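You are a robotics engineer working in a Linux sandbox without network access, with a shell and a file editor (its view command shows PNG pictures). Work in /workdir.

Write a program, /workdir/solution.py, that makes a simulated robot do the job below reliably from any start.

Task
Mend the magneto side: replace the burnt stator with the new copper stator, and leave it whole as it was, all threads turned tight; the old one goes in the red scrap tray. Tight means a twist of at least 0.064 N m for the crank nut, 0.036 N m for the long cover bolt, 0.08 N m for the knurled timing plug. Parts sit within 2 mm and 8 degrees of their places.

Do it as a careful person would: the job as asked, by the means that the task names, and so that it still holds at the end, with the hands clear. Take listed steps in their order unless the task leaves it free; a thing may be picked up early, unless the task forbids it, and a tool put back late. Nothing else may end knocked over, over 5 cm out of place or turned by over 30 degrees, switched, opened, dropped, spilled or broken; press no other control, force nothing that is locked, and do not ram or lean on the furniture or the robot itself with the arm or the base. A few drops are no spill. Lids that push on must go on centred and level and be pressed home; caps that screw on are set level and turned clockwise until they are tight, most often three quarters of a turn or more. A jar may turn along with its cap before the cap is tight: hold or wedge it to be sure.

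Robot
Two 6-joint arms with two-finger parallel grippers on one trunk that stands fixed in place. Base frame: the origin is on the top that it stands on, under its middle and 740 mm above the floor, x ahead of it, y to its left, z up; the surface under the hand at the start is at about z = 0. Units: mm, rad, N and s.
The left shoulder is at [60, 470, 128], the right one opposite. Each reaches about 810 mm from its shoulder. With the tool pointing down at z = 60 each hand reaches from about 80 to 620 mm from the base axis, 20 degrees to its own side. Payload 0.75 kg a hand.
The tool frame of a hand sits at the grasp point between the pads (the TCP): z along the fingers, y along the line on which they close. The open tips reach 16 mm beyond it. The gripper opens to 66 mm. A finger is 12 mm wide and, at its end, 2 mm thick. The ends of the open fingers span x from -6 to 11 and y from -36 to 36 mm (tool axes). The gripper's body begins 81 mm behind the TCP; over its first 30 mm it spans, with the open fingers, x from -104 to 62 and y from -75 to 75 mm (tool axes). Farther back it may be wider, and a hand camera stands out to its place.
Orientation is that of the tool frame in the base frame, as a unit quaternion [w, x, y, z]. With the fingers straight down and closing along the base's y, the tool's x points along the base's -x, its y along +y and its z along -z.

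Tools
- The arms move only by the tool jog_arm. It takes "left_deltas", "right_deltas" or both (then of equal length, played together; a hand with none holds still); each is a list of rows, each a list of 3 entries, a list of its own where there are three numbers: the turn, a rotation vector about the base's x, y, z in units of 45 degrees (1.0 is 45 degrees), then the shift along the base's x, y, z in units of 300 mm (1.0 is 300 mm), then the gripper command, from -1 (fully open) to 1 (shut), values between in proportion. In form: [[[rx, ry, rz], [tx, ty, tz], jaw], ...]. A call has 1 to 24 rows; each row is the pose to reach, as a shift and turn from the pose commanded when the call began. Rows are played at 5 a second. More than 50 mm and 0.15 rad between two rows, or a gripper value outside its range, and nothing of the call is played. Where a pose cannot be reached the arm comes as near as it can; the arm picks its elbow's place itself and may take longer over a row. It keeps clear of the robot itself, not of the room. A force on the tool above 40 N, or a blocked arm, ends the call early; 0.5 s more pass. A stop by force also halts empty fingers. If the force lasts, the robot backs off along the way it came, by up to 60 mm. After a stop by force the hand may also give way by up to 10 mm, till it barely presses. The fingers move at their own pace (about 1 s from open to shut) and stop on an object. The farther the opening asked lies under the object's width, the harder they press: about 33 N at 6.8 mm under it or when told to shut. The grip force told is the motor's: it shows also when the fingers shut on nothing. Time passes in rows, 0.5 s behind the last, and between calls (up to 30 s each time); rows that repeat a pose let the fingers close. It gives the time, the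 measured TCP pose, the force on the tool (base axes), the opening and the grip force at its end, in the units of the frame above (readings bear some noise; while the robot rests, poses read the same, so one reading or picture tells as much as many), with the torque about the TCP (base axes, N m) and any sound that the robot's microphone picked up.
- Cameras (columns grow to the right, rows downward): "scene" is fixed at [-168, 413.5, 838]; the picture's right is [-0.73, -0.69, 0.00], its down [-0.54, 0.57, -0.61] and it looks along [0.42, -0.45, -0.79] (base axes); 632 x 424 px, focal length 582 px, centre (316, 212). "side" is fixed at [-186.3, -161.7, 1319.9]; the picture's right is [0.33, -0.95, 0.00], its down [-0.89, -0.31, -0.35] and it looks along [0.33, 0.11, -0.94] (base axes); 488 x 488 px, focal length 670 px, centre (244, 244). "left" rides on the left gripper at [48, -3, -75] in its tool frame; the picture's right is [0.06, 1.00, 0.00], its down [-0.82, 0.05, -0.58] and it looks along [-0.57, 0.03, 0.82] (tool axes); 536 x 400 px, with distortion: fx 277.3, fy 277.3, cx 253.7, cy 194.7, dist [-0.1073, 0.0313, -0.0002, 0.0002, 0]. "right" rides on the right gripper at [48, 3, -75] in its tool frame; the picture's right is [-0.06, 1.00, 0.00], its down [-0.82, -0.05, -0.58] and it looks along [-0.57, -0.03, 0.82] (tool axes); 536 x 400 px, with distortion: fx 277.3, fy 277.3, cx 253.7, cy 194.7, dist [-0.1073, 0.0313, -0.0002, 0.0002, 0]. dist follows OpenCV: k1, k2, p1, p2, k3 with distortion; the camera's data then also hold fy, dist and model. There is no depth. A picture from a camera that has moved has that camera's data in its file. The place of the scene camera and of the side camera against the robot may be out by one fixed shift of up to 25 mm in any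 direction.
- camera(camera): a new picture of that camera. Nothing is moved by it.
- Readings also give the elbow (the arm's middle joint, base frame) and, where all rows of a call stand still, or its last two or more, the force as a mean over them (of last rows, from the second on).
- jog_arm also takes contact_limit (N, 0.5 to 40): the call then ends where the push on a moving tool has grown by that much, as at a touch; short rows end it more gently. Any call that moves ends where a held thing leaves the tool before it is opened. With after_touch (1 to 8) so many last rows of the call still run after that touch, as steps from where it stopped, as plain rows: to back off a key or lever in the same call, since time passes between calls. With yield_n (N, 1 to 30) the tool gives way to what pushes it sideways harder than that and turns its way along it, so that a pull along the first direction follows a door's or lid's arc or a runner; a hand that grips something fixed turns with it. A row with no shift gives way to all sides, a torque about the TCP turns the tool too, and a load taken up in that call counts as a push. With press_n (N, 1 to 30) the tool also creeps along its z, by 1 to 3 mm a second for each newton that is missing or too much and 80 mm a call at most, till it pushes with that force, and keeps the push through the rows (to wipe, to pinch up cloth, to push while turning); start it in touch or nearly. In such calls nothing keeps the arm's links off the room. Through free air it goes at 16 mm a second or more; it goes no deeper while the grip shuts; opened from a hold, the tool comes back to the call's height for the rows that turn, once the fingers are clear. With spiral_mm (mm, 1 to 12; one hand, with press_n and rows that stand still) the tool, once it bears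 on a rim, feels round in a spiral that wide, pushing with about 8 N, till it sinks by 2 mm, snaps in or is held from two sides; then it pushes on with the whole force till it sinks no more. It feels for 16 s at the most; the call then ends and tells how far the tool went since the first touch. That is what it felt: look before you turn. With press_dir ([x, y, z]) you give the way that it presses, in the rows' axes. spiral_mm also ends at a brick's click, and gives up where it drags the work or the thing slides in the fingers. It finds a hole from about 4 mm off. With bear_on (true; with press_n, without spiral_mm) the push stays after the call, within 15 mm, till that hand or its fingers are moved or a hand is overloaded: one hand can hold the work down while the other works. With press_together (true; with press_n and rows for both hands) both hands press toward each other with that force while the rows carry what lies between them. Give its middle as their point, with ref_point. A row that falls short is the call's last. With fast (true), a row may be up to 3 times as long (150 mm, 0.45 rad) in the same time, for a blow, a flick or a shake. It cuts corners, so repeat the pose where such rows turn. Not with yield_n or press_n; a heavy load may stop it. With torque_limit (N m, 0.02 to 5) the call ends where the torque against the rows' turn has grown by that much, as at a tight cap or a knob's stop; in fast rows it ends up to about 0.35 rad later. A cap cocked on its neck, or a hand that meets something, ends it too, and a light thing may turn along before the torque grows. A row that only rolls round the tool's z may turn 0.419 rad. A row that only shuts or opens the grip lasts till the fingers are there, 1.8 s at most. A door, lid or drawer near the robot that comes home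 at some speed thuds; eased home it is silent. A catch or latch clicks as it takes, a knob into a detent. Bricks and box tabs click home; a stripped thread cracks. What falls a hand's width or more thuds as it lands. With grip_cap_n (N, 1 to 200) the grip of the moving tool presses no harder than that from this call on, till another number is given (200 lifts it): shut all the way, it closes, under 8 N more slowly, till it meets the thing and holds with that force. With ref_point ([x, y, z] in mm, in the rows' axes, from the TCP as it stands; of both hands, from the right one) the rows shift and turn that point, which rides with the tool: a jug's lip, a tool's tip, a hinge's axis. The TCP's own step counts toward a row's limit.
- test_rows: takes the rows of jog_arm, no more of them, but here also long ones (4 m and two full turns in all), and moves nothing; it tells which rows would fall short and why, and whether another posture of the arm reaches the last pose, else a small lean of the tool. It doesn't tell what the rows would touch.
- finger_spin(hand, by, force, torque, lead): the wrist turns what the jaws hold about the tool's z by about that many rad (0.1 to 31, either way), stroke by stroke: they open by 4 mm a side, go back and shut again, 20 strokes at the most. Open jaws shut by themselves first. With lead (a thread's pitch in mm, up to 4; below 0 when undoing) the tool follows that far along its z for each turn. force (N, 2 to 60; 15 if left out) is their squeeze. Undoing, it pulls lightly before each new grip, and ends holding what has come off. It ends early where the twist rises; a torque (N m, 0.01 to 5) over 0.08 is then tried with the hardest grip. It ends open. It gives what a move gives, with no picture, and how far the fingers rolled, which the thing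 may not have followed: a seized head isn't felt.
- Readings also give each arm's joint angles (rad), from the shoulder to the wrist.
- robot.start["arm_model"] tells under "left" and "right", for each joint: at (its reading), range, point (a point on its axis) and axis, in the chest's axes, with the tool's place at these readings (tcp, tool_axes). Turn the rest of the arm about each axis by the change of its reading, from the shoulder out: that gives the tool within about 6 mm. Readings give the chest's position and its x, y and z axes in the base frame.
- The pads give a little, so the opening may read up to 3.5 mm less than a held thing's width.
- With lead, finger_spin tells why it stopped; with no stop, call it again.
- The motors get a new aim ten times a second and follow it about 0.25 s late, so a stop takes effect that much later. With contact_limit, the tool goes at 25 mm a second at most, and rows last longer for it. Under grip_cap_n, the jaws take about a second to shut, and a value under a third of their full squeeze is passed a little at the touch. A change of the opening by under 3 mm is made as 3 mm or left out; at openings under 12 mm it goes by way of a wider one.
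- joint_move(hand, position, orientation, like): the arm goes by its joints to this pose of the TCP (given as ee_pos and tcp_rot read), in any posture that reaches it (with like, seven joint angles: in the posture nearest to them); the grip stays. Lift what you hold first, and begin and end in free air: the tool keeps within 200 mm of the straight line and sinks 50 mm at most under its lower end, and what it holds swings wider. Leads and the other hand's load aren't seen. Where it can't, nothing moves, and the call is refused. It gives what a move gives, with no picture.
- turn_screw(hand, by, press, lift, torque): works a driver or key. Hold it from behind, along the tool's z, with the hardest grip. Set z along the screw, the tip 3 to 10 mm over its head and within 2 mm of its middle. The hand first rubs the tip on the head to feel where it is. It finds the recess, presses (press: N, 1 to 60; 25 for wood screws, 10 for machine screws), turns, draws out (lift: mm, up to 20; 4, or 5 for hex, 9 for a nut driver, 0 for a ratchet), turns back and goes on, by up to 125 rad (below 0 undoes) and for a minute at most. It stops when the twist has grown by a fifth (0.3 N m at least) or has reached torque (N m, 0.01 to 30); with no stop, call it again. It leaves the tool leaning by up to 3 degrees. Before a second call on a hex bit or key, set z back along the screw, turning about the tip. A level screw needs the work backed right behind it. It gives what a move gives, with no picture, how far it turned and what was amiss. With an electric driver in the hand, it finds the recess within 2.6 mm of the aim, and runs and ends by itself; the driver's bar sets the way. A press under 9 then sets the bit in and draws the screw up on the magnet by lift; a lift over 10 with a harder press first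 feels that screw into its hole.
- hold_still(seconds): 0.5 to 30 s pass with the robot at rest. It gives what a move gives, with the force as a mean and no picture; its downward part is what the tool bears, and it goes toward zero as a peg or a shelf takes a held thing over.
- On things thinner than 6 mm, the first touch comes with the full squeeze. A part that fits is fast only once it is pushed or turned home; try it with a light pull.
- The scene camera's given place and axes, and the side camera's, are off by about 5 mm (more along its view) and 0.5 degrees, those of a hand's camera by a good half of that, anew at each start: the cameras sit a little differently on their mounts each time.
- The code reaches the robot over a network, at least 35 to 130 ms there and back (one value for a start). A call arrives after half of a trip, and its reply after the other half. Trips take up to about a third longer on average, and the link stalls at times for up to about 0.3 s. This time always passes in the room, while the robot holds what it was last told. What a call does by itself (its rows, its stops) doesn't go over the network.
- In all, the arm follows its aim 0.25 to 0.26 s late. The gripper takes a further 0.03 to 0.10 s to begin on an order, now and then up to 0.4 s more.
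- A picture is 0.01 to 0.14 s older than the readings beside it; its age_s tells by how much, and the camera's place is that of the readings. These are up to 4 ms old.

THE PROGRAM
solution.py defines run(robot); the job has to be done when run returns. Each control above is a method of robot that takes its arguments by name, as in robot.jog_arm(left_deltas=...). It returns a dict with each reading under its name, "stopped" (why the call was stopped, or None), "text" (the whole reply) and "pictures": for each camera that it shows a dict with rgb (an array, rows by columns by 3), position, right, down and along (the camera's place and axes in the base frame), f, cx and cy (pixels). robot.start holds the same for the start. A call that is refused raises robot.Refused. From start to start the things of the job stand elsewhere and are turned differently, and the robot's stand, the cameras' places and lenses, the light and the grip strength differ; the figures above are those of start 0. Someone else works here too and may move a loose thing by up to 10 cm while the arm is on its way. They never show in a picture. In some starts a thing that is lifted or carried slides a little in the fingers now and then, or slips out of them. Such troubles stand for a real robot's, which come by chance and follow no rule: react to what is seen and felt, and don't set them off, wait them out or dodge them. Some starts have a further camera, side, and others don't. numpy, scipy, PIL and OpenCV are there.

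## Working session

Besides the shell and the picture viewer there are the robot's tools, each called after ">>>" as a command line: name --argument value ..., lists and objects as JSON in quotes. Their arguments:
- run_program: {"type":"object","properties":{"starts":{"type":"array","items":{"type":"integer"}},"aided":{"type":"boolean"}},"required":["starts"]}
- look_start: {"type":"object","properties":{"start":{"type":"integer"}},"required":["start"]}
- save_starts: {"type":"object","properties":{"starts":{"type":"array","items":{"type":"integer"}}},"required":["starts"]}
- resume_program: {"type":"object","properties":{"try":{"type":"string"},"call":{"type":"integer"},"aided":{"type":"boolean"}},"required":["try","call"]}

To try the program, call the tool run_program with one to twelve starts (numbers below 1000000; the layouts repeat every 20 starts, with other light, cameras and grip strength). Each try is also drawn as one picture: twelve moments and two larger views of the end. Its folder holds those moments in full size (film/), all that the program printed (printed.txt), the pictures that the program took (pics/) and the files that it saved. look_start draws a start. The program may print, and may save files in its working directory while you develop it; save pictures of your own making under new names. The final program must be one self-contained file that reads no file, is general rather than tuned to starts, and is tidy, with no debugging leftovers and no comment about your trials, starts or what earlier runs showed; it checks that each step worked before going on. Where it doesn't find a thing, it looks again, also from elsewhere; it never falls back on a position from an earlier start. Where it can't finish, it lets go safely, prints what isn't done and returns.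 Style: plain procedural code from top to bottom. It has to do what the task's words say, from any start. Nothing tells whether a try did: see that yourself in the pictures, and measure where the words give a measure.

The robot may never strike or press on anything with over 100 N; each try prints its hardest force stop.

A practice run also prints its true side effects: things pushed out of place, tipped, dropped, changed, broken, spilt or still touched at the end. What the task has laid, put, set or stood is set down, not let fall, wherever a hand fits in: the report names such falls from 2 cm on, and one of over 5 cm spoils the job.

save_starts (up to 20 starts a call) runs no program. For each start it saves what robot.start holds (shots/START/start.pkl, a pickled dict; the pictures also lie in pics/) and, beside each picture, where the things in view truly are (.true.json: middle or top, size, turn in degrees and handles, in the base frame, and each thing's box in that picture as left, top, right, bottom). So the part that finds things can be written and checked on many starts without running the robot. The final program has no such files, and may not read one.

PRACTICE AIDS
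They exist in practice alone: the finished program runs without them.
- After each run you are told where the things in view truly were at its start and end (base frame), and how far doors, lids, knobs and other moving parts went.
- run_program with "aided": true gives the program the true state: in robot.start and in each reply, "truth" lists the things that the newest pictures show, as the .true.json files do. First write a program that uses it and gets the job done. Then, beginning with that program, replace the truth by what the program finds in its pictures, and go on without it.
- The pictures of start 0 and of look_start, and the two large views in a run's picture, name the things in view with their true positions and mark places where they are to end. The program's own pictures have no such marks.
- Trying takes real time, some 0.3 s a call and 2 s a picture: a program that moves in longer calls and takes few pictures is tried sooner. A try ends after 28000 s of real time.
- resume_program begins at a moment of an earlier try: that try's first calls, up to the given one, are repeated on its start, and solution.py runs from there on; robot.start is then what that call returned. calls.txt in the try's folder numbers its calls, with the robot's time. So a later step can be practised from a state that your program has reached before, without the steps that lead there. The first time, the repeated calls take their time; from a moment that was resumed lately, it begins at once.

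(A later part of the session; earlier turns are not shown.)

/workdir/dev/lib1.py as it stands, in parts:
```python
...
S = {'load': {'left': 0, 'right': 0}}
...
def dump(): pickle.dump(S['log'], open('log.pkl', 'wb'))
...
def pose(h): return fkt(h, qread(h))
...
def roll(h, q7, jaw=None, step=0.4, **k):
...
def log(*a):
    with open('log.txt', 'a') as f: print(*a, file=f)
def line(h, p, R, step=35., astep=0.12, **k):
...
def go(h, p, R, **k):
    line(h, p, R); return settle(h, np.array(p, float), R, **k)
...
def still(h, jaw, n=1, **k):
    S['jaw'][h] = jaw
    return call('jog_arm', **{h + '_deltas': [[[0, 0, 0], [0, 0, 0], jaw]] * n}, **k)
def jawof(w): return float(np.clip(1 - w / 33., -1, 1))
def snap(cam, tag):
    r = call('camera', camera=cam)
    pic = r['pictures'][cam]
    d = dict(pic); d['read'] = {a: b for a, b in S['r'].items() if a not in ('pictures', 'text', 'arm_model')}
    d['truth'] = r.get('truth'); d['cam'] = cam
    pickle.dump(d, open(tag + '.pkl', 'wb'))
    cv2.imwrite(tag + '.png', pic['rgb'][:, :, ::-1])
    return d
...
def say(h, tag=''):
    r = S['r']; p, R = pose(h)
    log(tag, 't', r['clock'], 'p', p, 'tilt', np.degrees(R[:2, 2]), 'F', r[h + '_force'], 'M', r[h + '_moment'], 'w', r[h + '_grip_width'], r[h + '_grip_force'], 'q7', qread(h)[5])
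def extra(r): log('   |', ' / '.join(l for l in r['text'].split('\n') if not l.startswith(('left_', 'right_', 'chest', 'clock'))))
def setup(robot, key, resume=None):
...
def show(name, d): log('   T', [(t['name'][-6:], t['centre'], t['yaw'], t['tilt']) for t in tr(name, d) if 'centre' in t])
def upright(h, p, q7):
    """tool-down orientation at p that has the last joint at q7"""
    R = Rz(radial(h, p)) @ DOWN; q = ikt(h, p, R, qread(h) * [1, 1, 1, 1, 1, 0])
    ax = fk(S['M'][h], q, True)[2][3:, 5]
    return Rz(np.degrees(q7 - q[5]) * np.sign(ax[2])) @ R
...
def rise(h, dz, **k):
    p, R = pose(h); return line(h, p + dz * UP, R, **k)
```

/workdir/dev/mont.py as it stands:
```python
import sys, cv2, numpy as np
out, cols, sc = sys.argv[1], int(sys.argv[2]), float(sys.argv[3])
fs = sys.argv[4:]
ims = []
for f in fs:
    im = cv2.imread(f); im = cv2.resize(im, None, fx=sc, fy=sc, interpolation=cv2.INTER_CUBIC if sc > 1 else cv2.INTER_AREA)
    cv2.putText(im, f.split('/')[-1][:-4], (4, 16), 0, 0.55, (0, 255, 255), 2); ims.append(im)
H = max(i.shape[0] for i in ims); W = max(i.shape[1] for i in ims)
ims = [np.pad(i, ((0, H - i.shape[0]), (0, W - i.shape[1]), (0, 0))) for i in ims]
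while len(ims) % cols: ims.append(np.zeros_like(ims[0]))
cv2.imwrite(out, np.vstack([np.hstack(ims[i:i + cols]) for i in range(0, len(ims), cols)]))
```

>>> resume_program --try "015_start16" --call 283 --aided true

```text
start 16: the program ran to its end; ended at 622 s after 102 calls; force stops 0; side effects: none; picture: runs/016_start16/film.png
truly, at the start (base frame, mm): small sprocket middle [270.0, -72.0, 69.0], turned -90.0 degrees; domed magneto cover middle [244.0, 69.0, 94.0], turned -90.0 degrees; neutral switch middle [200.0, -65.0, 64.0], turned -90.0 degrees; copper stator middle [61.0, -233.0, 8.0], turned 158.0 degrees; sprocket collar middle [270.0, -72.0, 81.0], turned -90.0 degrees; long cover bolt middle [316.0, 22.0, 88.0], turned -90.0 degrees; long cover bolt middle [242.0, 140.0, 88.0], turned -90.0 degrees; long cover bolt middle [177.0, 18.0, 88.0], turned -90.0 degrees; knurled timing plug middle [245.0, 60.0, 130.0], turned -90.0 degrees; mag scrap top [210.0, 274.0, 4.0], turned -95.0 degrees; red scrap tray middle [210.0, 274.0, 11.0], turned -95.0 degrees; leaflet middle [513.0, -98.0, 133.0], turned -88.0 degrees
truly, at the end (base frame, mm): small flywheel middle [245.0, 60.0, 75.0], turned -90.0 degrees; thick washer middle [245.0, 60.0, 96.0], turned -90.0 degrees; small sprocket middle [270.0, -72.0, 69.0], turned -90.0 degrees; hollow dowel middle [175.0, 100.0, 60.0], turned -86.0 degrees; domed magneto cover middle [410.0, 317.0, 34.0], turned -90.0 degrees; oil seal middle [270.0, -72.0, 55.0], turned -90.0 degrees; neutral switch middle [200.0, -65.0, 64.0], turned -90.0 degrees; copper stator middle [61.0, -233.0, 8.0], turned 158.0 degrees; pick-up coil middle [303.0, 60.0, 64.0], turned -90.0 degrees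; sprocket collar middle [270.0, -72.0, 81.0], turned -90.0 degrees; crank nut middle [245.0, 60.0, 109.0], turned -63.0 degrees; long cover bolt middle [343.0, 266.0, 37.0], turned 67.0 degrees; knurled timing plug middle [411.0, 309.0, 70.0], turned -90.0 degrees; burnt stator middle [245.0, 60.0, 66.0], turned -90.0 degrees; mag scrap top [210.0, 274.0, 4.0], turned -95.0 degrees; red scrap tray middle [210.0, 274.0, 11.0], turned -95.0 degrees
```

```bash
cd /workdir && cat runs/016_start16/log.txt | cut -c1-200 | grep -v '|' && python - <<'E'
import cv2,numpy as np
a=[cv2.resize(cv2.imread('runs/016_start16/i%d.png'%k)[0:200,150:370],None,fx=2.6,fy=2.6,interpolation=cv2.INTER_CUBIC) for k in (1,3,5,7,9,4)]
cv2.imwrite('/tmp/m.png',np.vstack([np.hstack(a[:3]),np.hstack(a[3:])]))
E
```

```text
at t 541.6 p [244.87  60.08 115.73] tilt [ 0.2 -0.1] F [1.3, -2.6, 2.8] M [0.32, 0.15, -0.02] w 32.0 0.1 q7 -2.698
shut t 543.1 p [245.5   59.93 115.73] tilt [ 0.15 -0.25] F [3.4, -7.2, 7.3] M [0.39, 0.19, 0.03] w 18.2 22.7 q7 -2.698
rolled t 546.5 p [244.6   59.84 117.21] tilt [ 0.19 -0.23] F [0.0, 0.1, 4.5] M [0.15, 0.14, -0.02] w 18.1 22.0 q7 2.693
   T [('nk nut', [245.0, 60.0, 104.0], -140.0, 0)]
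   T [('ywheel', [245.0, 60.0, 75.0], -90.0, 0)]
   T [('washer', [245.0, 60.0, 96.0], -90.0, 0)]
at t 554.4 p [245.    60.28 116.41] tilt [0.12 0.24] F [2.1, -3.6, -0.3] M [0.05, 0.14, 0.06] w 32.1 0.0 q7 -2.698
shut t 555.8 p [244.82  60.2  116.41] tilt [0.06 0.22] F [2.6, -6.1, -0.8] M [0.39, 0.03, -0.02] w 16.2 24.5 q7 -2.698
rolled t 559.3 p [245.37  60.33 117.45] tilt [0.02 0.14] F [-1.8, 2.3, -0.6] M [-0.25, 0.0, -0.03] w 16.1 24.3 q7 2.693
   T [('nk nut', [245.0, 60.0, 105.0], 178.0, 0)]
   T [('ywheel', [245.0, 60.0, 75.0], -90.0, 0)]
   T [('washer', [245.0, 60.0, 96.0], -90.0, 0)]
at t 571.1 p [244.88  60.06 117.45] tilt [0.09 0.17] F [-1.2, 1.5, -0.1] M [0.05, -0.02, 0.0] w 32.1 0.0 q7 -2.702
shut t 572.5 p [245.04  59.7  117.45] tilt [0.13 0.06] F [-1.4, 4.7, 0.0] M [-0.19, 0.0, -0.02] w 16.2 24.4 q7 -2.7
rolled t 576.0 p [244.97  59.98 118.93] tilt [0.17 0.08] F [-4.7, 9.8, 0.5] M [-0.32, -0.1, -0.05] w 16.2 24.5 q7 2.688
   T [('nk nut', [245.0, 60.0, 106.0], 116.0, 0)]
   T [('ywheel', [245.0, 60.0, 75.0], -90.0, 0)]
   T [('washer', [245.0, 60.0, 96.0], -90.0, 0)]
at t 583.8 p [245.11  59.55 118.93] tilt [ 0.18 -0.04] F [3.4, -7.8, 0.0] M [0.24, 0.02, -0.04] w 32.2 0.0 q7 -2.702
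shut t 585.2 p [244.89  60.05 118.35] tilt [0.13 0.06] F [4.4, -8.2, 0.6] M [0.37, 0.01, -0.01] w 16.2 23.0 q7 -2.702
rolled t 588.7 p [244.56  59.93 119.25] tilt [ 0.12 -0.07] F [-1.4, 1.4, 0.3] M [0.12, 0.22, 0.0] w 16.2 23.8 q7 2.691
   T [('nk nut', [245.0, 60.0, 107.0], 57.0, 0)]
   T [('ywheel', [245.0, 60.0, 75.0], -90.0, 0)]
   T [('washer', [245.0, 60.0, 96.0], -90.0, 0)]
at t 597.5 p [244.61  59.71 119.62] tilt [-0.08  0.28] F [-0.3, 0.7, -1.9] M [0.07, -0.13, -0.03] w 32.2 0.1 q7 -2.698
shut t 599.0 p [244.97  59.86 119.63] tilt [0.02 0.32] F [-0.5, 1.1, -0.1] M [0.1, -0.14, -0.01] w 16.1 24.7 q7 -2.697
rolled t 602.4 p [245.02  59.86 119.92] tilt [0.06 0.34] F [-0.7, 2.2, -0.5] M [-0.04, -0.03, -0.06] w 16.1 24.8 q7 2.69
   T [('nk nut', [245.0, 60.0, 108.0], -3.0, 0)]
   T [('ywheel', [245.0, 60.0, 75.0], -90.0, 0)]
   T [('washer', [245.0, 60.0, 96.0], -90.0, 0)]
at t 612.6 p [245.08  59.61 120.37] tilt [0.07 0.22] F [3.5, -10.1, 0.6] M [0.22, 0.03, -0.02] w 32.1 0.0 q7 -2.702
shut t 613.9 p [245.26  59.68 121.27] tilt [0.16 0.14] F [5.1, -13.4, 2.4] M [0.39, 0.01, 0.0] w 16.2 23.2 q7 -2.7
rolled t 617.3 p [245.03  59.83 122.17] tilt [0.17 0.08] F [2.7, -6.4, -0.5] M [0.42, 0.06, -0.01] w 16.2 23.3 q7 2.691
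   T [('nk nut', [245.0, 60.0, 109.0], -63.0, 0)]
   T [('ywheel', [245.0, 60.0, 75.0], -90.0, 0)]
   T [('washer', [245.0, 60.0, 96.0], -90.0, 0)]
```

View /tmp/m.png

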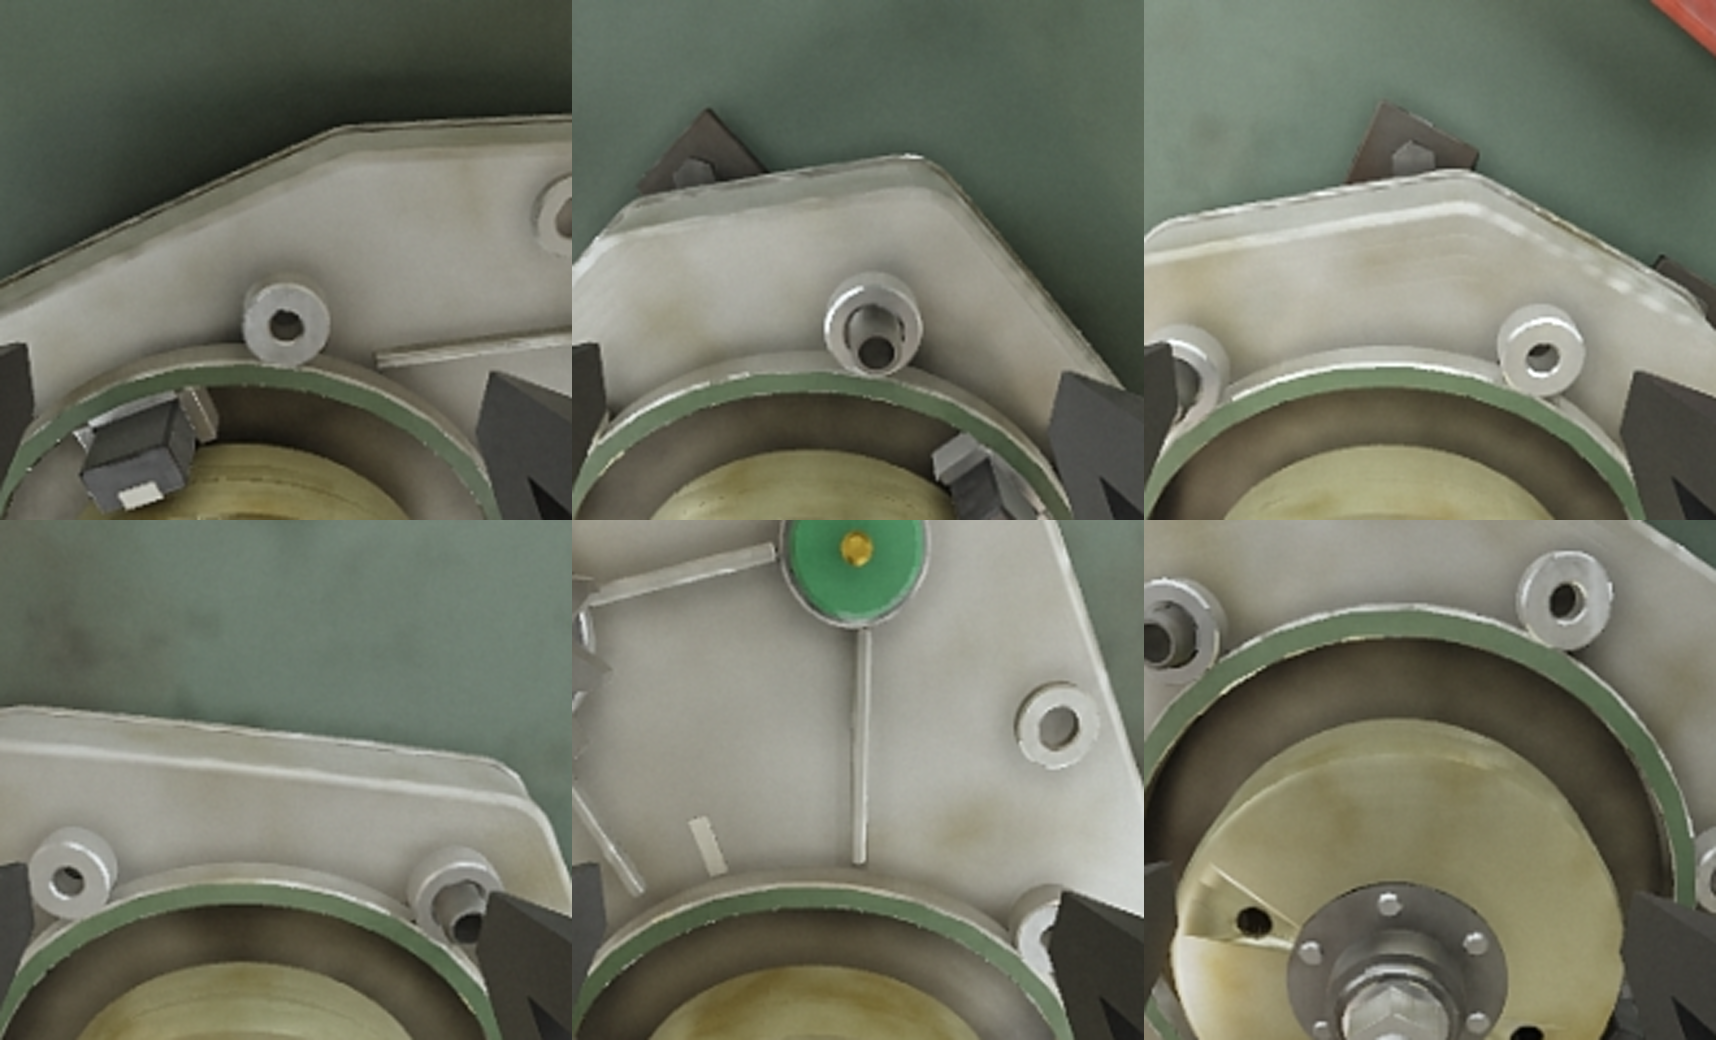

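```bash
cd /workdir && python - <<'E'
import cv2,numpy as np
a=[cv2.resize(cv2.imread('runs/016_start16/%s.png'%k)[y:y+130,190:320],None,fx=4.4,fy=4.4,interpolation=cv2.INTER_CUBIC) for k,y in (('i1',200),('i3',200),('i7',200),('i0',130),('n0',90),('n5',90))]
cv2.imwrite('/tmp/m.png',np.vstack([np.hstack(a[:3]),np.hstack(a[3:])]))
E
```

```text
(no output)
```

View /tmp/m.png

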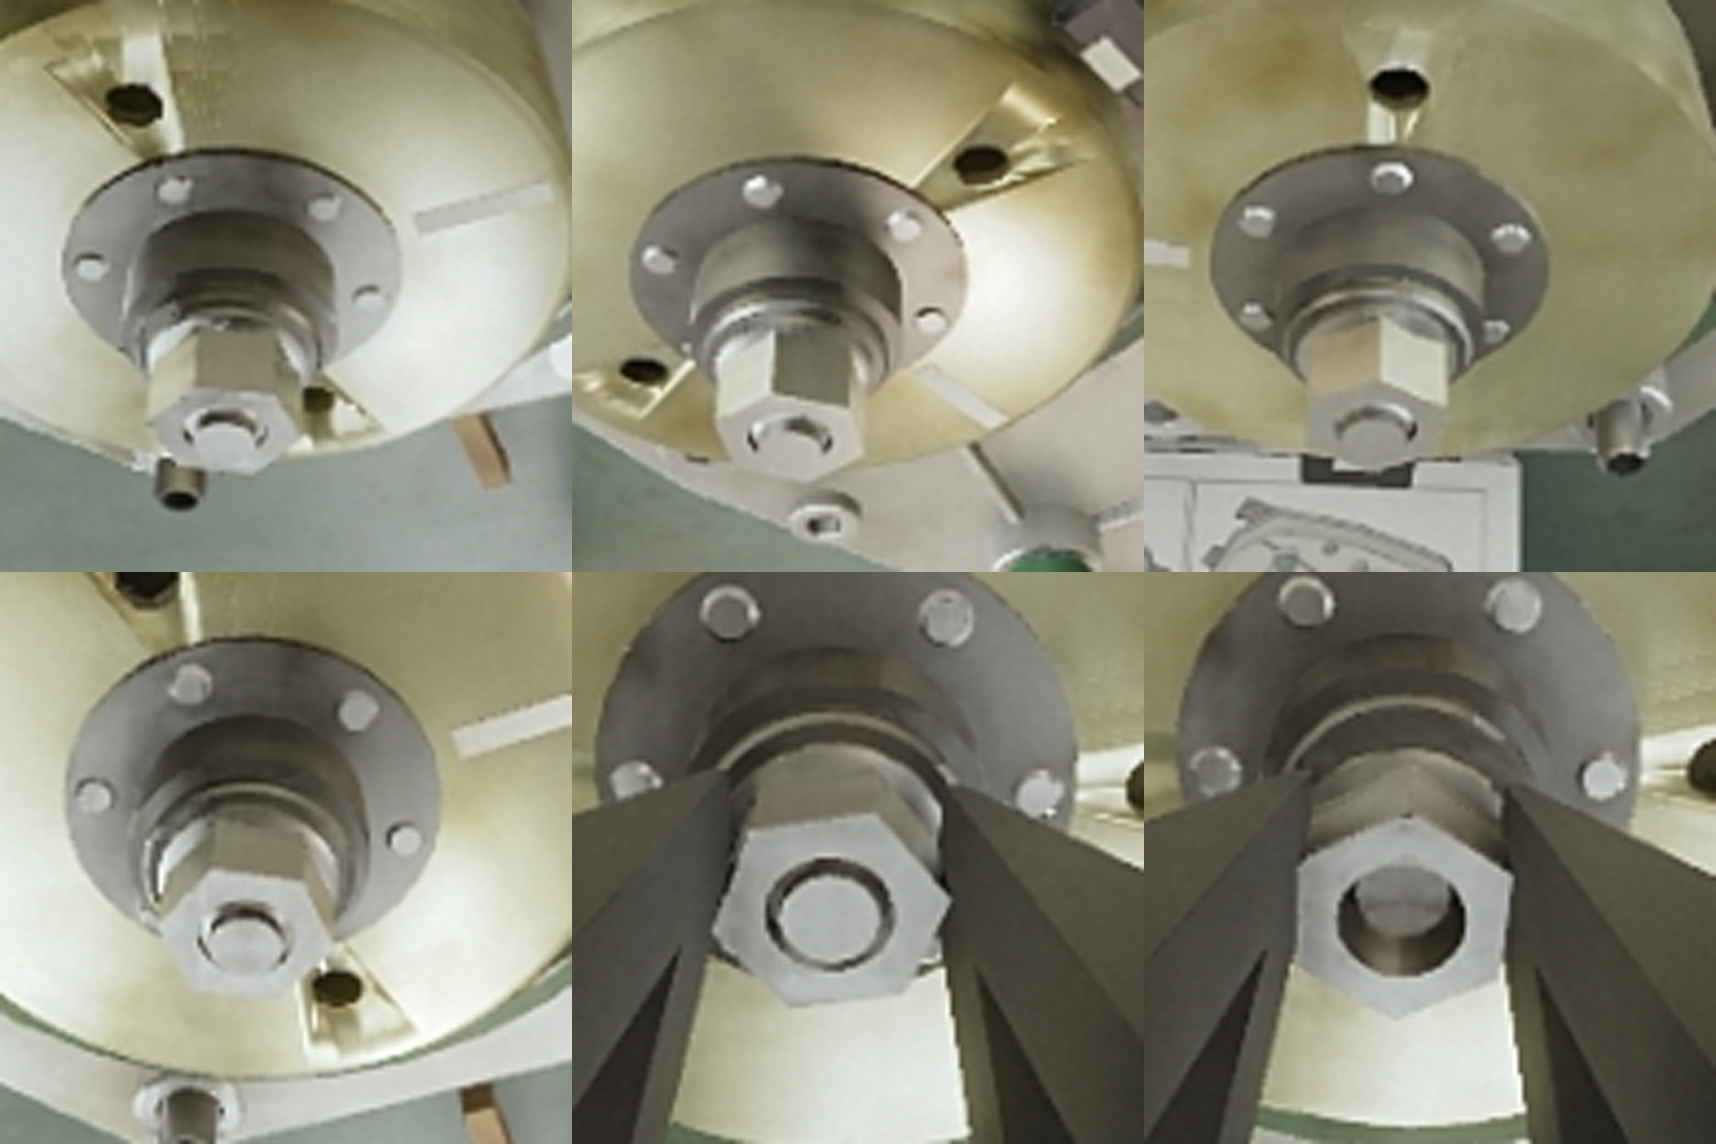

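```bash
cd /workdir && cat > /tmp/p.py <<'E'
def run(robot):
    setup(robot, 16, ('016_start16', 385)); E = np.array([245, 60, 0.]); h = 'left'
    R = upright(h, E + 130 * UP, -2.7)
    for i in range(6, 12):
        go(h, E + (115.5 + min(i, 9) * 1.04) * UP, R, tol=0.7); say(h, 'at'); 
        still(h, 1., 1, grip_cap_n=25); say(h, 'shut'); r = roll(h, 2.7); say(h, 'rolled'); extra(r)
        d = snap(h, 'n%d' % i); show('nut', d); log(len(S['log']))
        still(h, jawof(32)); d = snap(h, 'o%d' % i); show('nut', d); roll(h, -2.7)
    dump()
E
cat dev/lib1.py /tmp/p.py > solution.py
```

```text
(no output)
```

>>> resume_program --try "016_start16" --call 385 --aided true

```text
start 16: the program ran to its end; ended at 690 s after 42 calls; force stops 0; side effects: none; picture: runs/017_start16/film.png
truly, at the start (base frame, mm): small sprocket middle [270.0, -72.0, 69.0], turned -90.0 degrees; domed magneto cover middle [244.0, 69.0, 94.0], turned -90.0 degrees; neutral switch middle [200.0, -65.0, 64.0], turned -90.0 degrees; copper stator middle [61.0, -233.0, 8.0], turned 158.0 degrees; sprocket collar middle [270.0, -72.0, 81.0], turned -90.0 degrees; long cover bolt middle [316.0, 22.0, 88.0], turned -90.0 degrees; long cover bolt middle [242.0, 140.0, 88.0], turned -90.0 degrees; long cover bolt middle [177.0, 18.0, 88.0], turned -90.0 degrees; knurled timing plug middle [245.0, 60.0, 130.0], turned -90.0 degrees; mag scrap top [210.0, 274.0, 4.0], turned -95.0 degrees; red scrap tray middle [210.0, 274.0, 11.0], turned -95.0 degrees; leaflet middle [513.0, -98.0, 133.0], turned -88.0 degrees
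truly, at the end (base frame, mm): small flywheel middle [245.0, 60.0, 75.0], turned -90.0 degrees; thick washer middle [245.0, 60.0, 96.0], turned -90.0 degrees; small sprocket middle [270.0, -72.0, 69.0], turned -90.0 degrees; domed magneto cover middle [410.0, 317.0, 34.0], turned -90.0 degrees; oil seal middle [270.0, -72.0, 55.0], turned -90.0 degrees; neutral switch middle [200.0, -65.0, 64.0], turned -90.0 degrees; copper stator middle [61.0, -233.0, 8.0], turned 158.0 degrees; pick-up coil middle [303.0, 60.0, 64.0], turned -90.0 degrees; sprocket collar middle [270.0, -72.0, 81.0], turned -90.0 degrees; crank nut middle [245.0, 60.0, 110.0], turned -61.0 degrees; long cover bolt middle [481.0, 271.0, 37.0], turned 92.0 degrees; long cover bolt middle [408.0, 388.0, 37.0], turned -27.0 degrees; long cover bolt middle [343.0, 266.0, 37.0], turned 67.0 degrees; knurled timing plug middle [411.0, 309.0, 70.0], turned -90.0 degrees; burnt stator middle [245.0, 60.0, 66.0], turned -90.0 degrees; mag scrap top [210.0, 274.0, 4.0], turned -95.0 degrees
```

```bash
cd /workdir && cat runs/017_start16/log.txt | cut -c1-200 | grep -v 'allow a turn[^/]*$' && python - <<'E'
import cv2,numpy as np
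a=[cv2.resize(cv2.imread('runs/017_start16/o%s.png'%k)[90:220,190:320],None,fx=3,fy=3,interpolation=cv2.INTER_CUBIC) for k in range(6,12)]
cv2.imwrite('/tmp/m.png',np.vstack([np.hstack(a[:3]),np.hstack(a[3:])]))
E
```

```text
at t 623.7 p [245.27  59.67 122.17] tilt [0.21 0.03] F [3.1, -6.5, 3.5] M [0.37, 0.06, 0.01] w 32.2 0.0 q7 -2.698
shut t 625.1 p [245.27  59.67 122.17] tilt [0.21 0.03] F [2.4, -7.7, 2.4] M [0.28, 0.12, -0.01] w 16.2 23.4 q7 -2.698
rolled t 628.6 p [245.23  59.69 123.52] tilt [ 0.06 -0.22] F [-0.5, 2.1, -0.1] M [0.09, 0.25, -0.01] w 16.2 22.9 q7 2.695
   T [('nk nut', [245.0, 60.0, 110.0], -123.0, 0)]
389
   T [('nk nut', [245.0, 60.0, 110.0], -123.0, 0)]
at t 634.8 p [245.45  60.04 122.78] tilt [ 0.08 -0.09] F [-0.1, -0.2, -0.5] M [-0.14, -0.07, 0.01] w 32.2 0.1 q7 -2.697
shut t 636.2 p [245.48  59.98 123.07] tilt [ 0.08 -0.09] F [-0.2, 0.1, 0.1] M [-0.03, -0.04, 0.0] w 16.2 22.9 q7 -2.698
rolled t 639.6 p [245.5   60.04 123.07] tilt [ 0.12 -0.07] F [-2.9, 4.4, 0.8] M [-0.23, -0.18, -0.02] w 16.2 23.1 q7 2.691
   T [('nk nut', [245.0, 60.0, 110.0], 177.0, 0)]
396
   T [('nk nut', [245.0, 60.0, 110.0], 177.0, 0)]
at t 646.1 p [245.32  60.34 123.07] tilt [0.03 0.02] F [-0.1, -0.3, -0.4] M [-0.09, -0.12, -0.03] w 32.2 0.0 q7 -2.7
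shut t 647.6 p [245.53  59.86 123.66] tilt [ 0.08 -0.09] F [-2.6, 3.6, -0.2] M [-0.23, -0.07, 0.0] w 16.1 23.7 q7 -2.7
rolled t 651.3 p [244.57  59.91 123.66] tilt [0.07 0.03] F [-1.0, 3.0, 0.6] M [-0.03, 0.06, -0.03] w 16.1 24.6 q7 2.698
   T [('nk nut', [245.0, 60.0, 111.0], 117.0, 0)]
403
   T [('nk nut', [245.0, 60.0, 110.0], 117.0, 0)]
at t 657.4 p [244.96  59.89 124.24] tilt [0.13 0.06] F [-0.5, -0.9, -0.6] M [-0.13, -0.12, 0.0] w 32.1 0.0 q7 -2.697
shut t 658.8 p [244.96  59.89 124.24] tilt [0.13 0.06] F [-0.5, 0.2, -0.7] M [-0.21, -0.06, 0.01] w 16.2 24.5 q7 -2.697
rolled t 662.4 p [245.01  60.19 124.24] tilt [-0.06  0.04] F [-0.1, 0.4, 0.3] M [-0.02, -0.1, -0.07] w 16.1 24.0 q7 2.691
   T [('nk nut', [245.0, 60.0, 110.0], 58.0, 0)]
410
   T [('nk nut', [245.0, 60.0, 110.0], 58.0, 0)]
at t 668.9 p [245.4   60.17 124.83] tilt [0.01 0.07] F [1.1, -1.2, 2.4] M [0.26, 0.1, 0.04] w 32.1 0.0 q7 -2.698
shut t 670.3 p [245.56  59.8  124.83] tilt [ 0.06 -0.04] F [0.8, -1.6, 1.5] M [0.27, 0.1, -0.02] w 16.2 24.3 q7 -2.698
rolled t 673.8 p [244.65  60.03 124.24] tilt [-0.16 -0.01] F [0.2, -3.0, 0.6] M [0.18, 0.05, -0.01] w 16.2 24.5 q7 2.69
   T [('nk nut', [245.0, 60.0, 110.0], -5.0, 0)]
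417
   T [('nk nut', [245.0, 60.0, 110.0], -5.0, 0)]
at t 680.1 p [245.56  59.8  124.83] tilt [ 0.06 -0.04] F [-0.6, 1.5, 1.2] M [-0.02, 0.11, 0.01] w 32.2 0.0 q7 -2.697
shut t 681.5 p [245.56  59.8  124.83] tilt [ 0.06 -0.04] F [-0.3, 1.8, -0.1] M [-0.06, 0.01, -0.01] w 16.2 23.2 q7 -2.7
rolled t 685.0 p [245.22  59.7  124.83] tilt [-0.01 -0.07] F [-2.1, 3.6, 0.7] M [-0.15, 0.08, 0.05] w 16.2 23.7 q7 2.691
   T [('nk nut', [245.0, 60.0, 110.0], -61.0, 0)]
424
   T [('nk nut', [245.0, 60.0, 110.0], -61.0, 0)]
```

View /tmp/m.png

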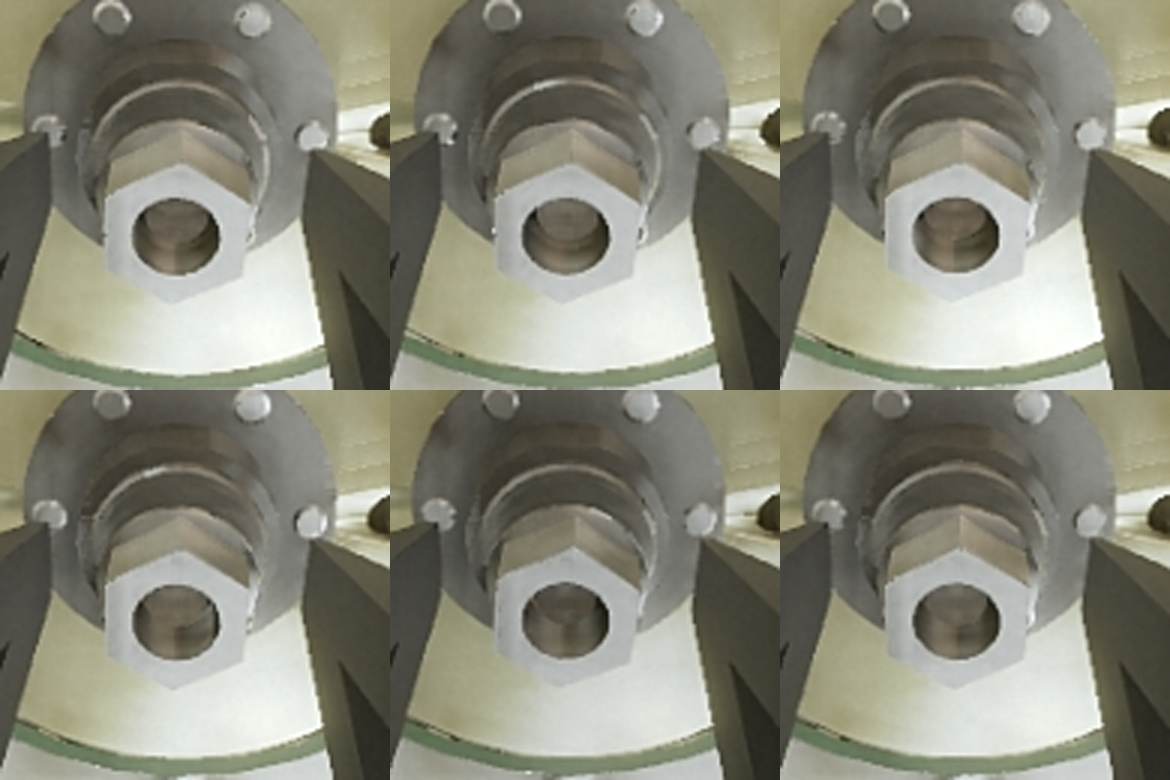

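```bash
cd /workdir && cat >> dev/lib1.py <<'E'
def put(h, P, R, name, z0=20, step=4):
    go(h, P + z0 * UP, R, tol=1.)
    for z in np.arange(z0 - step, -13, -step):
        line(h, P + z * UP, R); say(h, 'down %d' % z)
        if pose(h)[0][2] > P[2] + z + 4: break
    S['load'][h] = 0; line(h, *pose(h))
E
cat > /tmp/p.py <<'E'
def run(robot):
    setup(robot, 16, ('017_start16', 403)); E = np.array([245, 60, 0.]); h = 'left'
    rise(h, 10); rise(h, 10); say(h); d = snap(h, 'a'); show('nut', d); rise(h, 30); roll(h, 0)
    P = np.array([340, 190, 0.]); R = upright(h, P + 100 * UP, 0)
    line(h, P + 170 * UP, R); line(h, P + 60 * UP, R); put(h, P + 18 * UP, R, 'nut', 12)
    still(h, jawof(32)); d = snap(h, 'b'); show('nut', d); line(h, P + 170 * UP, R)
    R = upright(h, E + 100 * UP, 0)
    line(h, E + 170 * UP, R, jaw=jawof(44)); go(h, E + 130 * UP, R); snap(h, 'c0'); go(h, E + 102 * UP, R); say(h); snap(h, 'c1')
    log(len(S['log']))
    still(h, 1., 1, grip_cap_n=200); say(h); S['load'][h] = 3
    for z in (106, 110, 115, 125, 140, 160, 180):
        r = line(h, E + z * UP, R, step=10); say(h, 'lift'); extra(r); d = snap(h, 'd%d' % z); show('flyw', d); show('washer', d)
    P = np.array([70, 230, 0.])
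    line(h, P + 180 * UP, R); line(h, P + 90 * UP, R); put(h, P + 46 * UP, R, 'fly', 16)
    still(h, jawof(44)); d = snap(h, 'e'); show('flyw', d); show('washer', d); rise(h, 40); snap(h, 'e2'); line(h, P + 180 * UP, R)
    log(len(S['log']))
    k = 0
    for q7 in (-2.4, -1.2, 0, 1.2, 2.4):
        R = upright(h, E + 130 * UP, q7)
        if k == 0: line(h, E + 180 * UP, upright(h, E + 130 * UP, 0))
        roll(h, q7, jaw=-1)
        for dd, z in ((0, 135), (70, 105)):
            P = E + R[:, 0] * dd
            line(h, P + 140 * UP, R); go(h, P + z * UP, R, tol=1.5); d = snap(h, 'i%d' % k); k += 1
        rise(h, 50)
    log(d['truth'])
    dump()
E
cat dev/lib1.py /tmp/p.py > solution.py
```

```text
(no output)
```

>>> resume_program --try "017_start16" --call 403 --aided true

```text
start 16: the program ran to its end; ended at 771 s after 101 calls; force stops 0; side effects: none; picture: runs/018_start16/film.png
truly, at the start (base frame, mm): small sprocket middle [270.0, -72.0, 69.0], turned -90.0 degrees; domed magneto cover middle [244.0, 69.0, 94.0], turned -90.0 degrees; neutral switch middle [200.0, -65.0, 64.0], turned -90.0 degrees; copper stator middle [61.0, -233.0, 8.0], turned 158.0 degrees; sprocket collar middle [270.0, -72.0, 81.0], turned -90.0 degrees; long cover bolt middle [316.0, 22.0, 88.0], turned -90.0 degrees; long cover bolt middle [242.0, 140.0, 88.0], turned -90.0 degrees; long cover bolt middle [177.0, 18.0, 88.0], turned -90.0 degrees; knurled timing plug middle [245.0, 60.0, 130.0], turned -90.0 degrees; mag scrap top [210.0, 274.0, 4.0], turned -95.0 degrees; red scrap tray middle [210.0, 274.0, 11.0], turned -95.0 degrees; leaflet middle [513.0, -98.0, 133.0], turned -88.0 degrees
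truly, at the end (base frame, mm): small flywheel middle [70.0, 229.0, 19.0], turned -86.0 degrees; thick washer middle [70.0, 229.0, 40.0], turned -86.0 degrees; small sprocket middle [270.0, -72.0, 69.0], turned -90.0 degrees; hollow dowel middle [309.0, 110.0, 60.0], turned -87.0 degrees; hollow dowel middle [175.0, 100.0, 60.0], turned -86.0 degrees; domed magneto cover middle [410.0, 317.0, 34.0], turned -90.0 degrees; oil seal middle [245.0, 60.0, 55.0], turned -90.0 degrees; oil seal middle [270.0, -72.0, 55.0], turned -90.0 degrees; neutral switch middle [200.0, -65.0, 64.0], turned -90.0 degrees; copper stator middle [61.0, -233.0, 8.0], turned 158.0 degrees; pick-up coil middle [303.0, 60.0, 64.0], turned -90.0 degrees; sprocket collar middle [270.0, -72.0, 81.0], turned -90.0 degrees; long cover bolt middle [481.0, 271.0, 37.0], turned 92.0 degrees; long cover bolt middle [408.0, 388.0, 37.0], turned -27.0 degrees; long cover bolt middle [343.0, 266.0, 37.0], turned 67.0 degrees; knurled timing plug middle [411.0, 309.0, 70.0], turned -90.0 degrees
```

```bash
cd /workdir && cat runs/018_start16/log.txt | cut -c1-200 | grep -v 'allow a turn[^/]*$' && python dev/mont.py /tmp/m.png 3 1.1 runs/018_start16/{d180,e2,i0,i4,i3,i7}.png
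```

```text
 t 654.0 p [245.61  57.57 141.51] tilt [0.07 0.03] F [4.4, -7.6, 0.2] M [0.29, 0.13, -0.02] w 16.1 24.1 q7 2.7
   T [('nk nut', [246.0, 58.0, 128.0], 117.0, 0)]
down 8 t 666.8 p [341.2  189.98  26.95] tilt [ 0.2 -0. ] F [1.6, -2.3, 3.6] M [0.18, 0.3, 0.06] w 16.1 23.9 q7 0.003
down 4 t 668.0 p [340.16 191.03  21.75] tilt [-0.12  0.32] F [-0.7, 1.2, 1.4] M [0.17, 0.33, 0.03] w 16.1 24.3 q7 0.003
down 0 t 669.3 p [340.41 190.77  18.  ] tilt [-0.04  0.24] F [2.4, -2.1, 4.7] M [0.16, 0.32, 0.03] w 16.1 24.3 q7 0.005
down -4 t 670.5 p [341.39 189.77  18.  ] tilt [ 0.24 -0.04] F [-1.0, 1.3, 13.1] M [0.26, 0.34, 0.03] w 16.1 24.2 q7 0.005
down -8 t 671.8 p [342.09 189.06  18.  ] tilt [ 0.44 -0.25] F [-4.9, 4.4, 16.6] M [0.01, 0.15, 0.01] w 16.1 24.5 q7 0.005
   T [('nk nut', [342.0, 188.0, 6.0], -17.0, 0)]
 t 690.3 p [244.66  59.89 101.57] tilt [0.04 0.04] F [-4.2, 9.1, -0.4] M [-0.27, -0.06, 0.01] w 44.1 0.1 q7 -0.002
433
 t 691.5 p [245.08  60.23 101.41] tilt [-0.11  0.1 ] F [-5.2, 11.5, -0.5] M [-0.3, -0.27, -0.04] w 27.9 32.7 q7 -0.002
lift t 692.7 p [245.88  59.37 106.03] tilt [-0.03  0.2 ] F [2.6, -6.1, -5.4] M [0.35, 0.15, 0.0] w 27.8 33.4 q7 -0.002
   T [('ywheel', [245.0, 60.0, 80.0], -86.0, 1)]
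   T [('washer', [245.0, 59.0, 100.0], -86.0, 1)]
lift t 694.2 p [245.72  59.74 106.03] tilt [-0.08  0.31] F [2.9, -4.6, -10.4] M [-0.32, -0.12, 0.02] w 27.6 32.2 q7 -0.002
   T [('ywheel', [245.0, 60.0, 80.0], -86.0, 1)]
   T [('washer', [245.0, 60.0, 100.0], -86.0, 1)]
lift t 695.6 p [245.51  58.96 112.58] tilt [-0.07  0.56] F [4.5, -10.1, -6.0] M [0.32, 0.12, 0.0] w 27.6 32.6 q7 -0.002
   T [('ywheel', [245.0, 60.0, 86.0], -86.0, 1)]
   T [('washer', [245.0, 59.0, 107.0], -86.0, 1)]
lift t 697.2 p [245.64  59.93 121.97] tilt [-0.08  0.31] F [1.6, -6.2, -9.8] M [-0.14, -0.18, 0.01] w 27.6 33.1 q7 -0.003
   T [('ywheel', [245.0, 60.0, 96.0], -86.0, 1)]
   T [('washer', [245.0, 60.0, 117.0], -86.0, 1)]
lift t 698.8 p [245.18  60.   138.28] tilt [-0.18  0.26] F [3.8, -10.3, -7.9] M [0.24, 0.13, 0.02] w 27.6 32.8 q7 -0.005
   T [('ywheel', [245.0, 61.0, 111.0], -86.0, 0)]
   T [('washer', [245.0, 61.0, 132.0], -86.0, 0)]
lift t 700.6 p [245.55  60.13 158.24] tilt [-0.01  0.15] F [-0.1, 2.5, -11.7] M [-0.28, -0.24, -0.02] w 27.6 32.7 q7 -0.005
   T [('ywheel', [245.0, 61.0, 131.0], -86.0, 0)]
   T [('washer', [245.0, 61.0, 152.0], -86.0, 0)]
lift t 702.4 p [246.36  58.31 178.58] tilt [0.04 0.05] F [4.7, -9.5, -6.6] M [-0.17, -0.2, 0.03] w 27.6 33.2 q7 -0.005
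   T [('ywheel', [246.0, 58.0, 152.0], -86.0, 0)]
   T [('washer', [246.0, 58.0, 173.0], -86.0, 0)]
down 12 t 709.3 p [ 69.44 229.59  59.07] tilt [-0.03 -0.14] F [0.1, 0.3, -3.1] M [-0.17, 0.11, 0.09] w 27.6 33.4 q7 0.387
down 8 t 710.6 p [ 70.15 230.07  55.2 ] tilt [-0.03 -0.03] F [-0.3, 4.7, -3.0] M [-0.07, 0.09, 0.06] w 27.6 33.2 q7 0.386
down 4 t 711.8 p [ 70.18 229.32  51.81] tilt [-0.03 -0.08] F [0.1, 0.6, -2.0] M [-0.01, 0.11, 0.05] w 27.6 32.9 q7 0.386
down 0 t 713.1 p [ 70.   229.73  47.02] tilt [ 0.07 -0.14] F [1.1, 3.1, -2.9] M [-0.15, 0.08, 0.05] w 27.6 33.2 q7 0.387
down -4 t 714.3 p [ 70.03 228.81  45.57] tilt [ 0.07 -0.2 ] F [-0.1, 5.9, 9.4] M [-0.11, 0.16, 0.08] w 27.6 33.4 q7 0.387
down -8 t 715.6 p [ 70.12 227.85  44.4 ] tilt [ 0.17 -0.65] F [0.0, 8.2, 15.3] M [-0.21, 0.07, 0.02] w 27.4 33.1 q7 0.389
   T [('ywheel', [70.0, 229.0, 19.0], -86.0, 0)]
   T [('washer', [70.0, 229.0, 40.0], -86.0, 0)]
463
[{'name': 'small flywheel', 'centre': [70.0, 229.0, 19.0], 'size': [100.0, 99.0, 38.0], 'yaw': -86.0, 'tilt': 0, 'foot_top_z': [0.0, 38.0]}, {'name': 'thick washer', 'centre': [70.0, 229.0, 40.0], 'si
```

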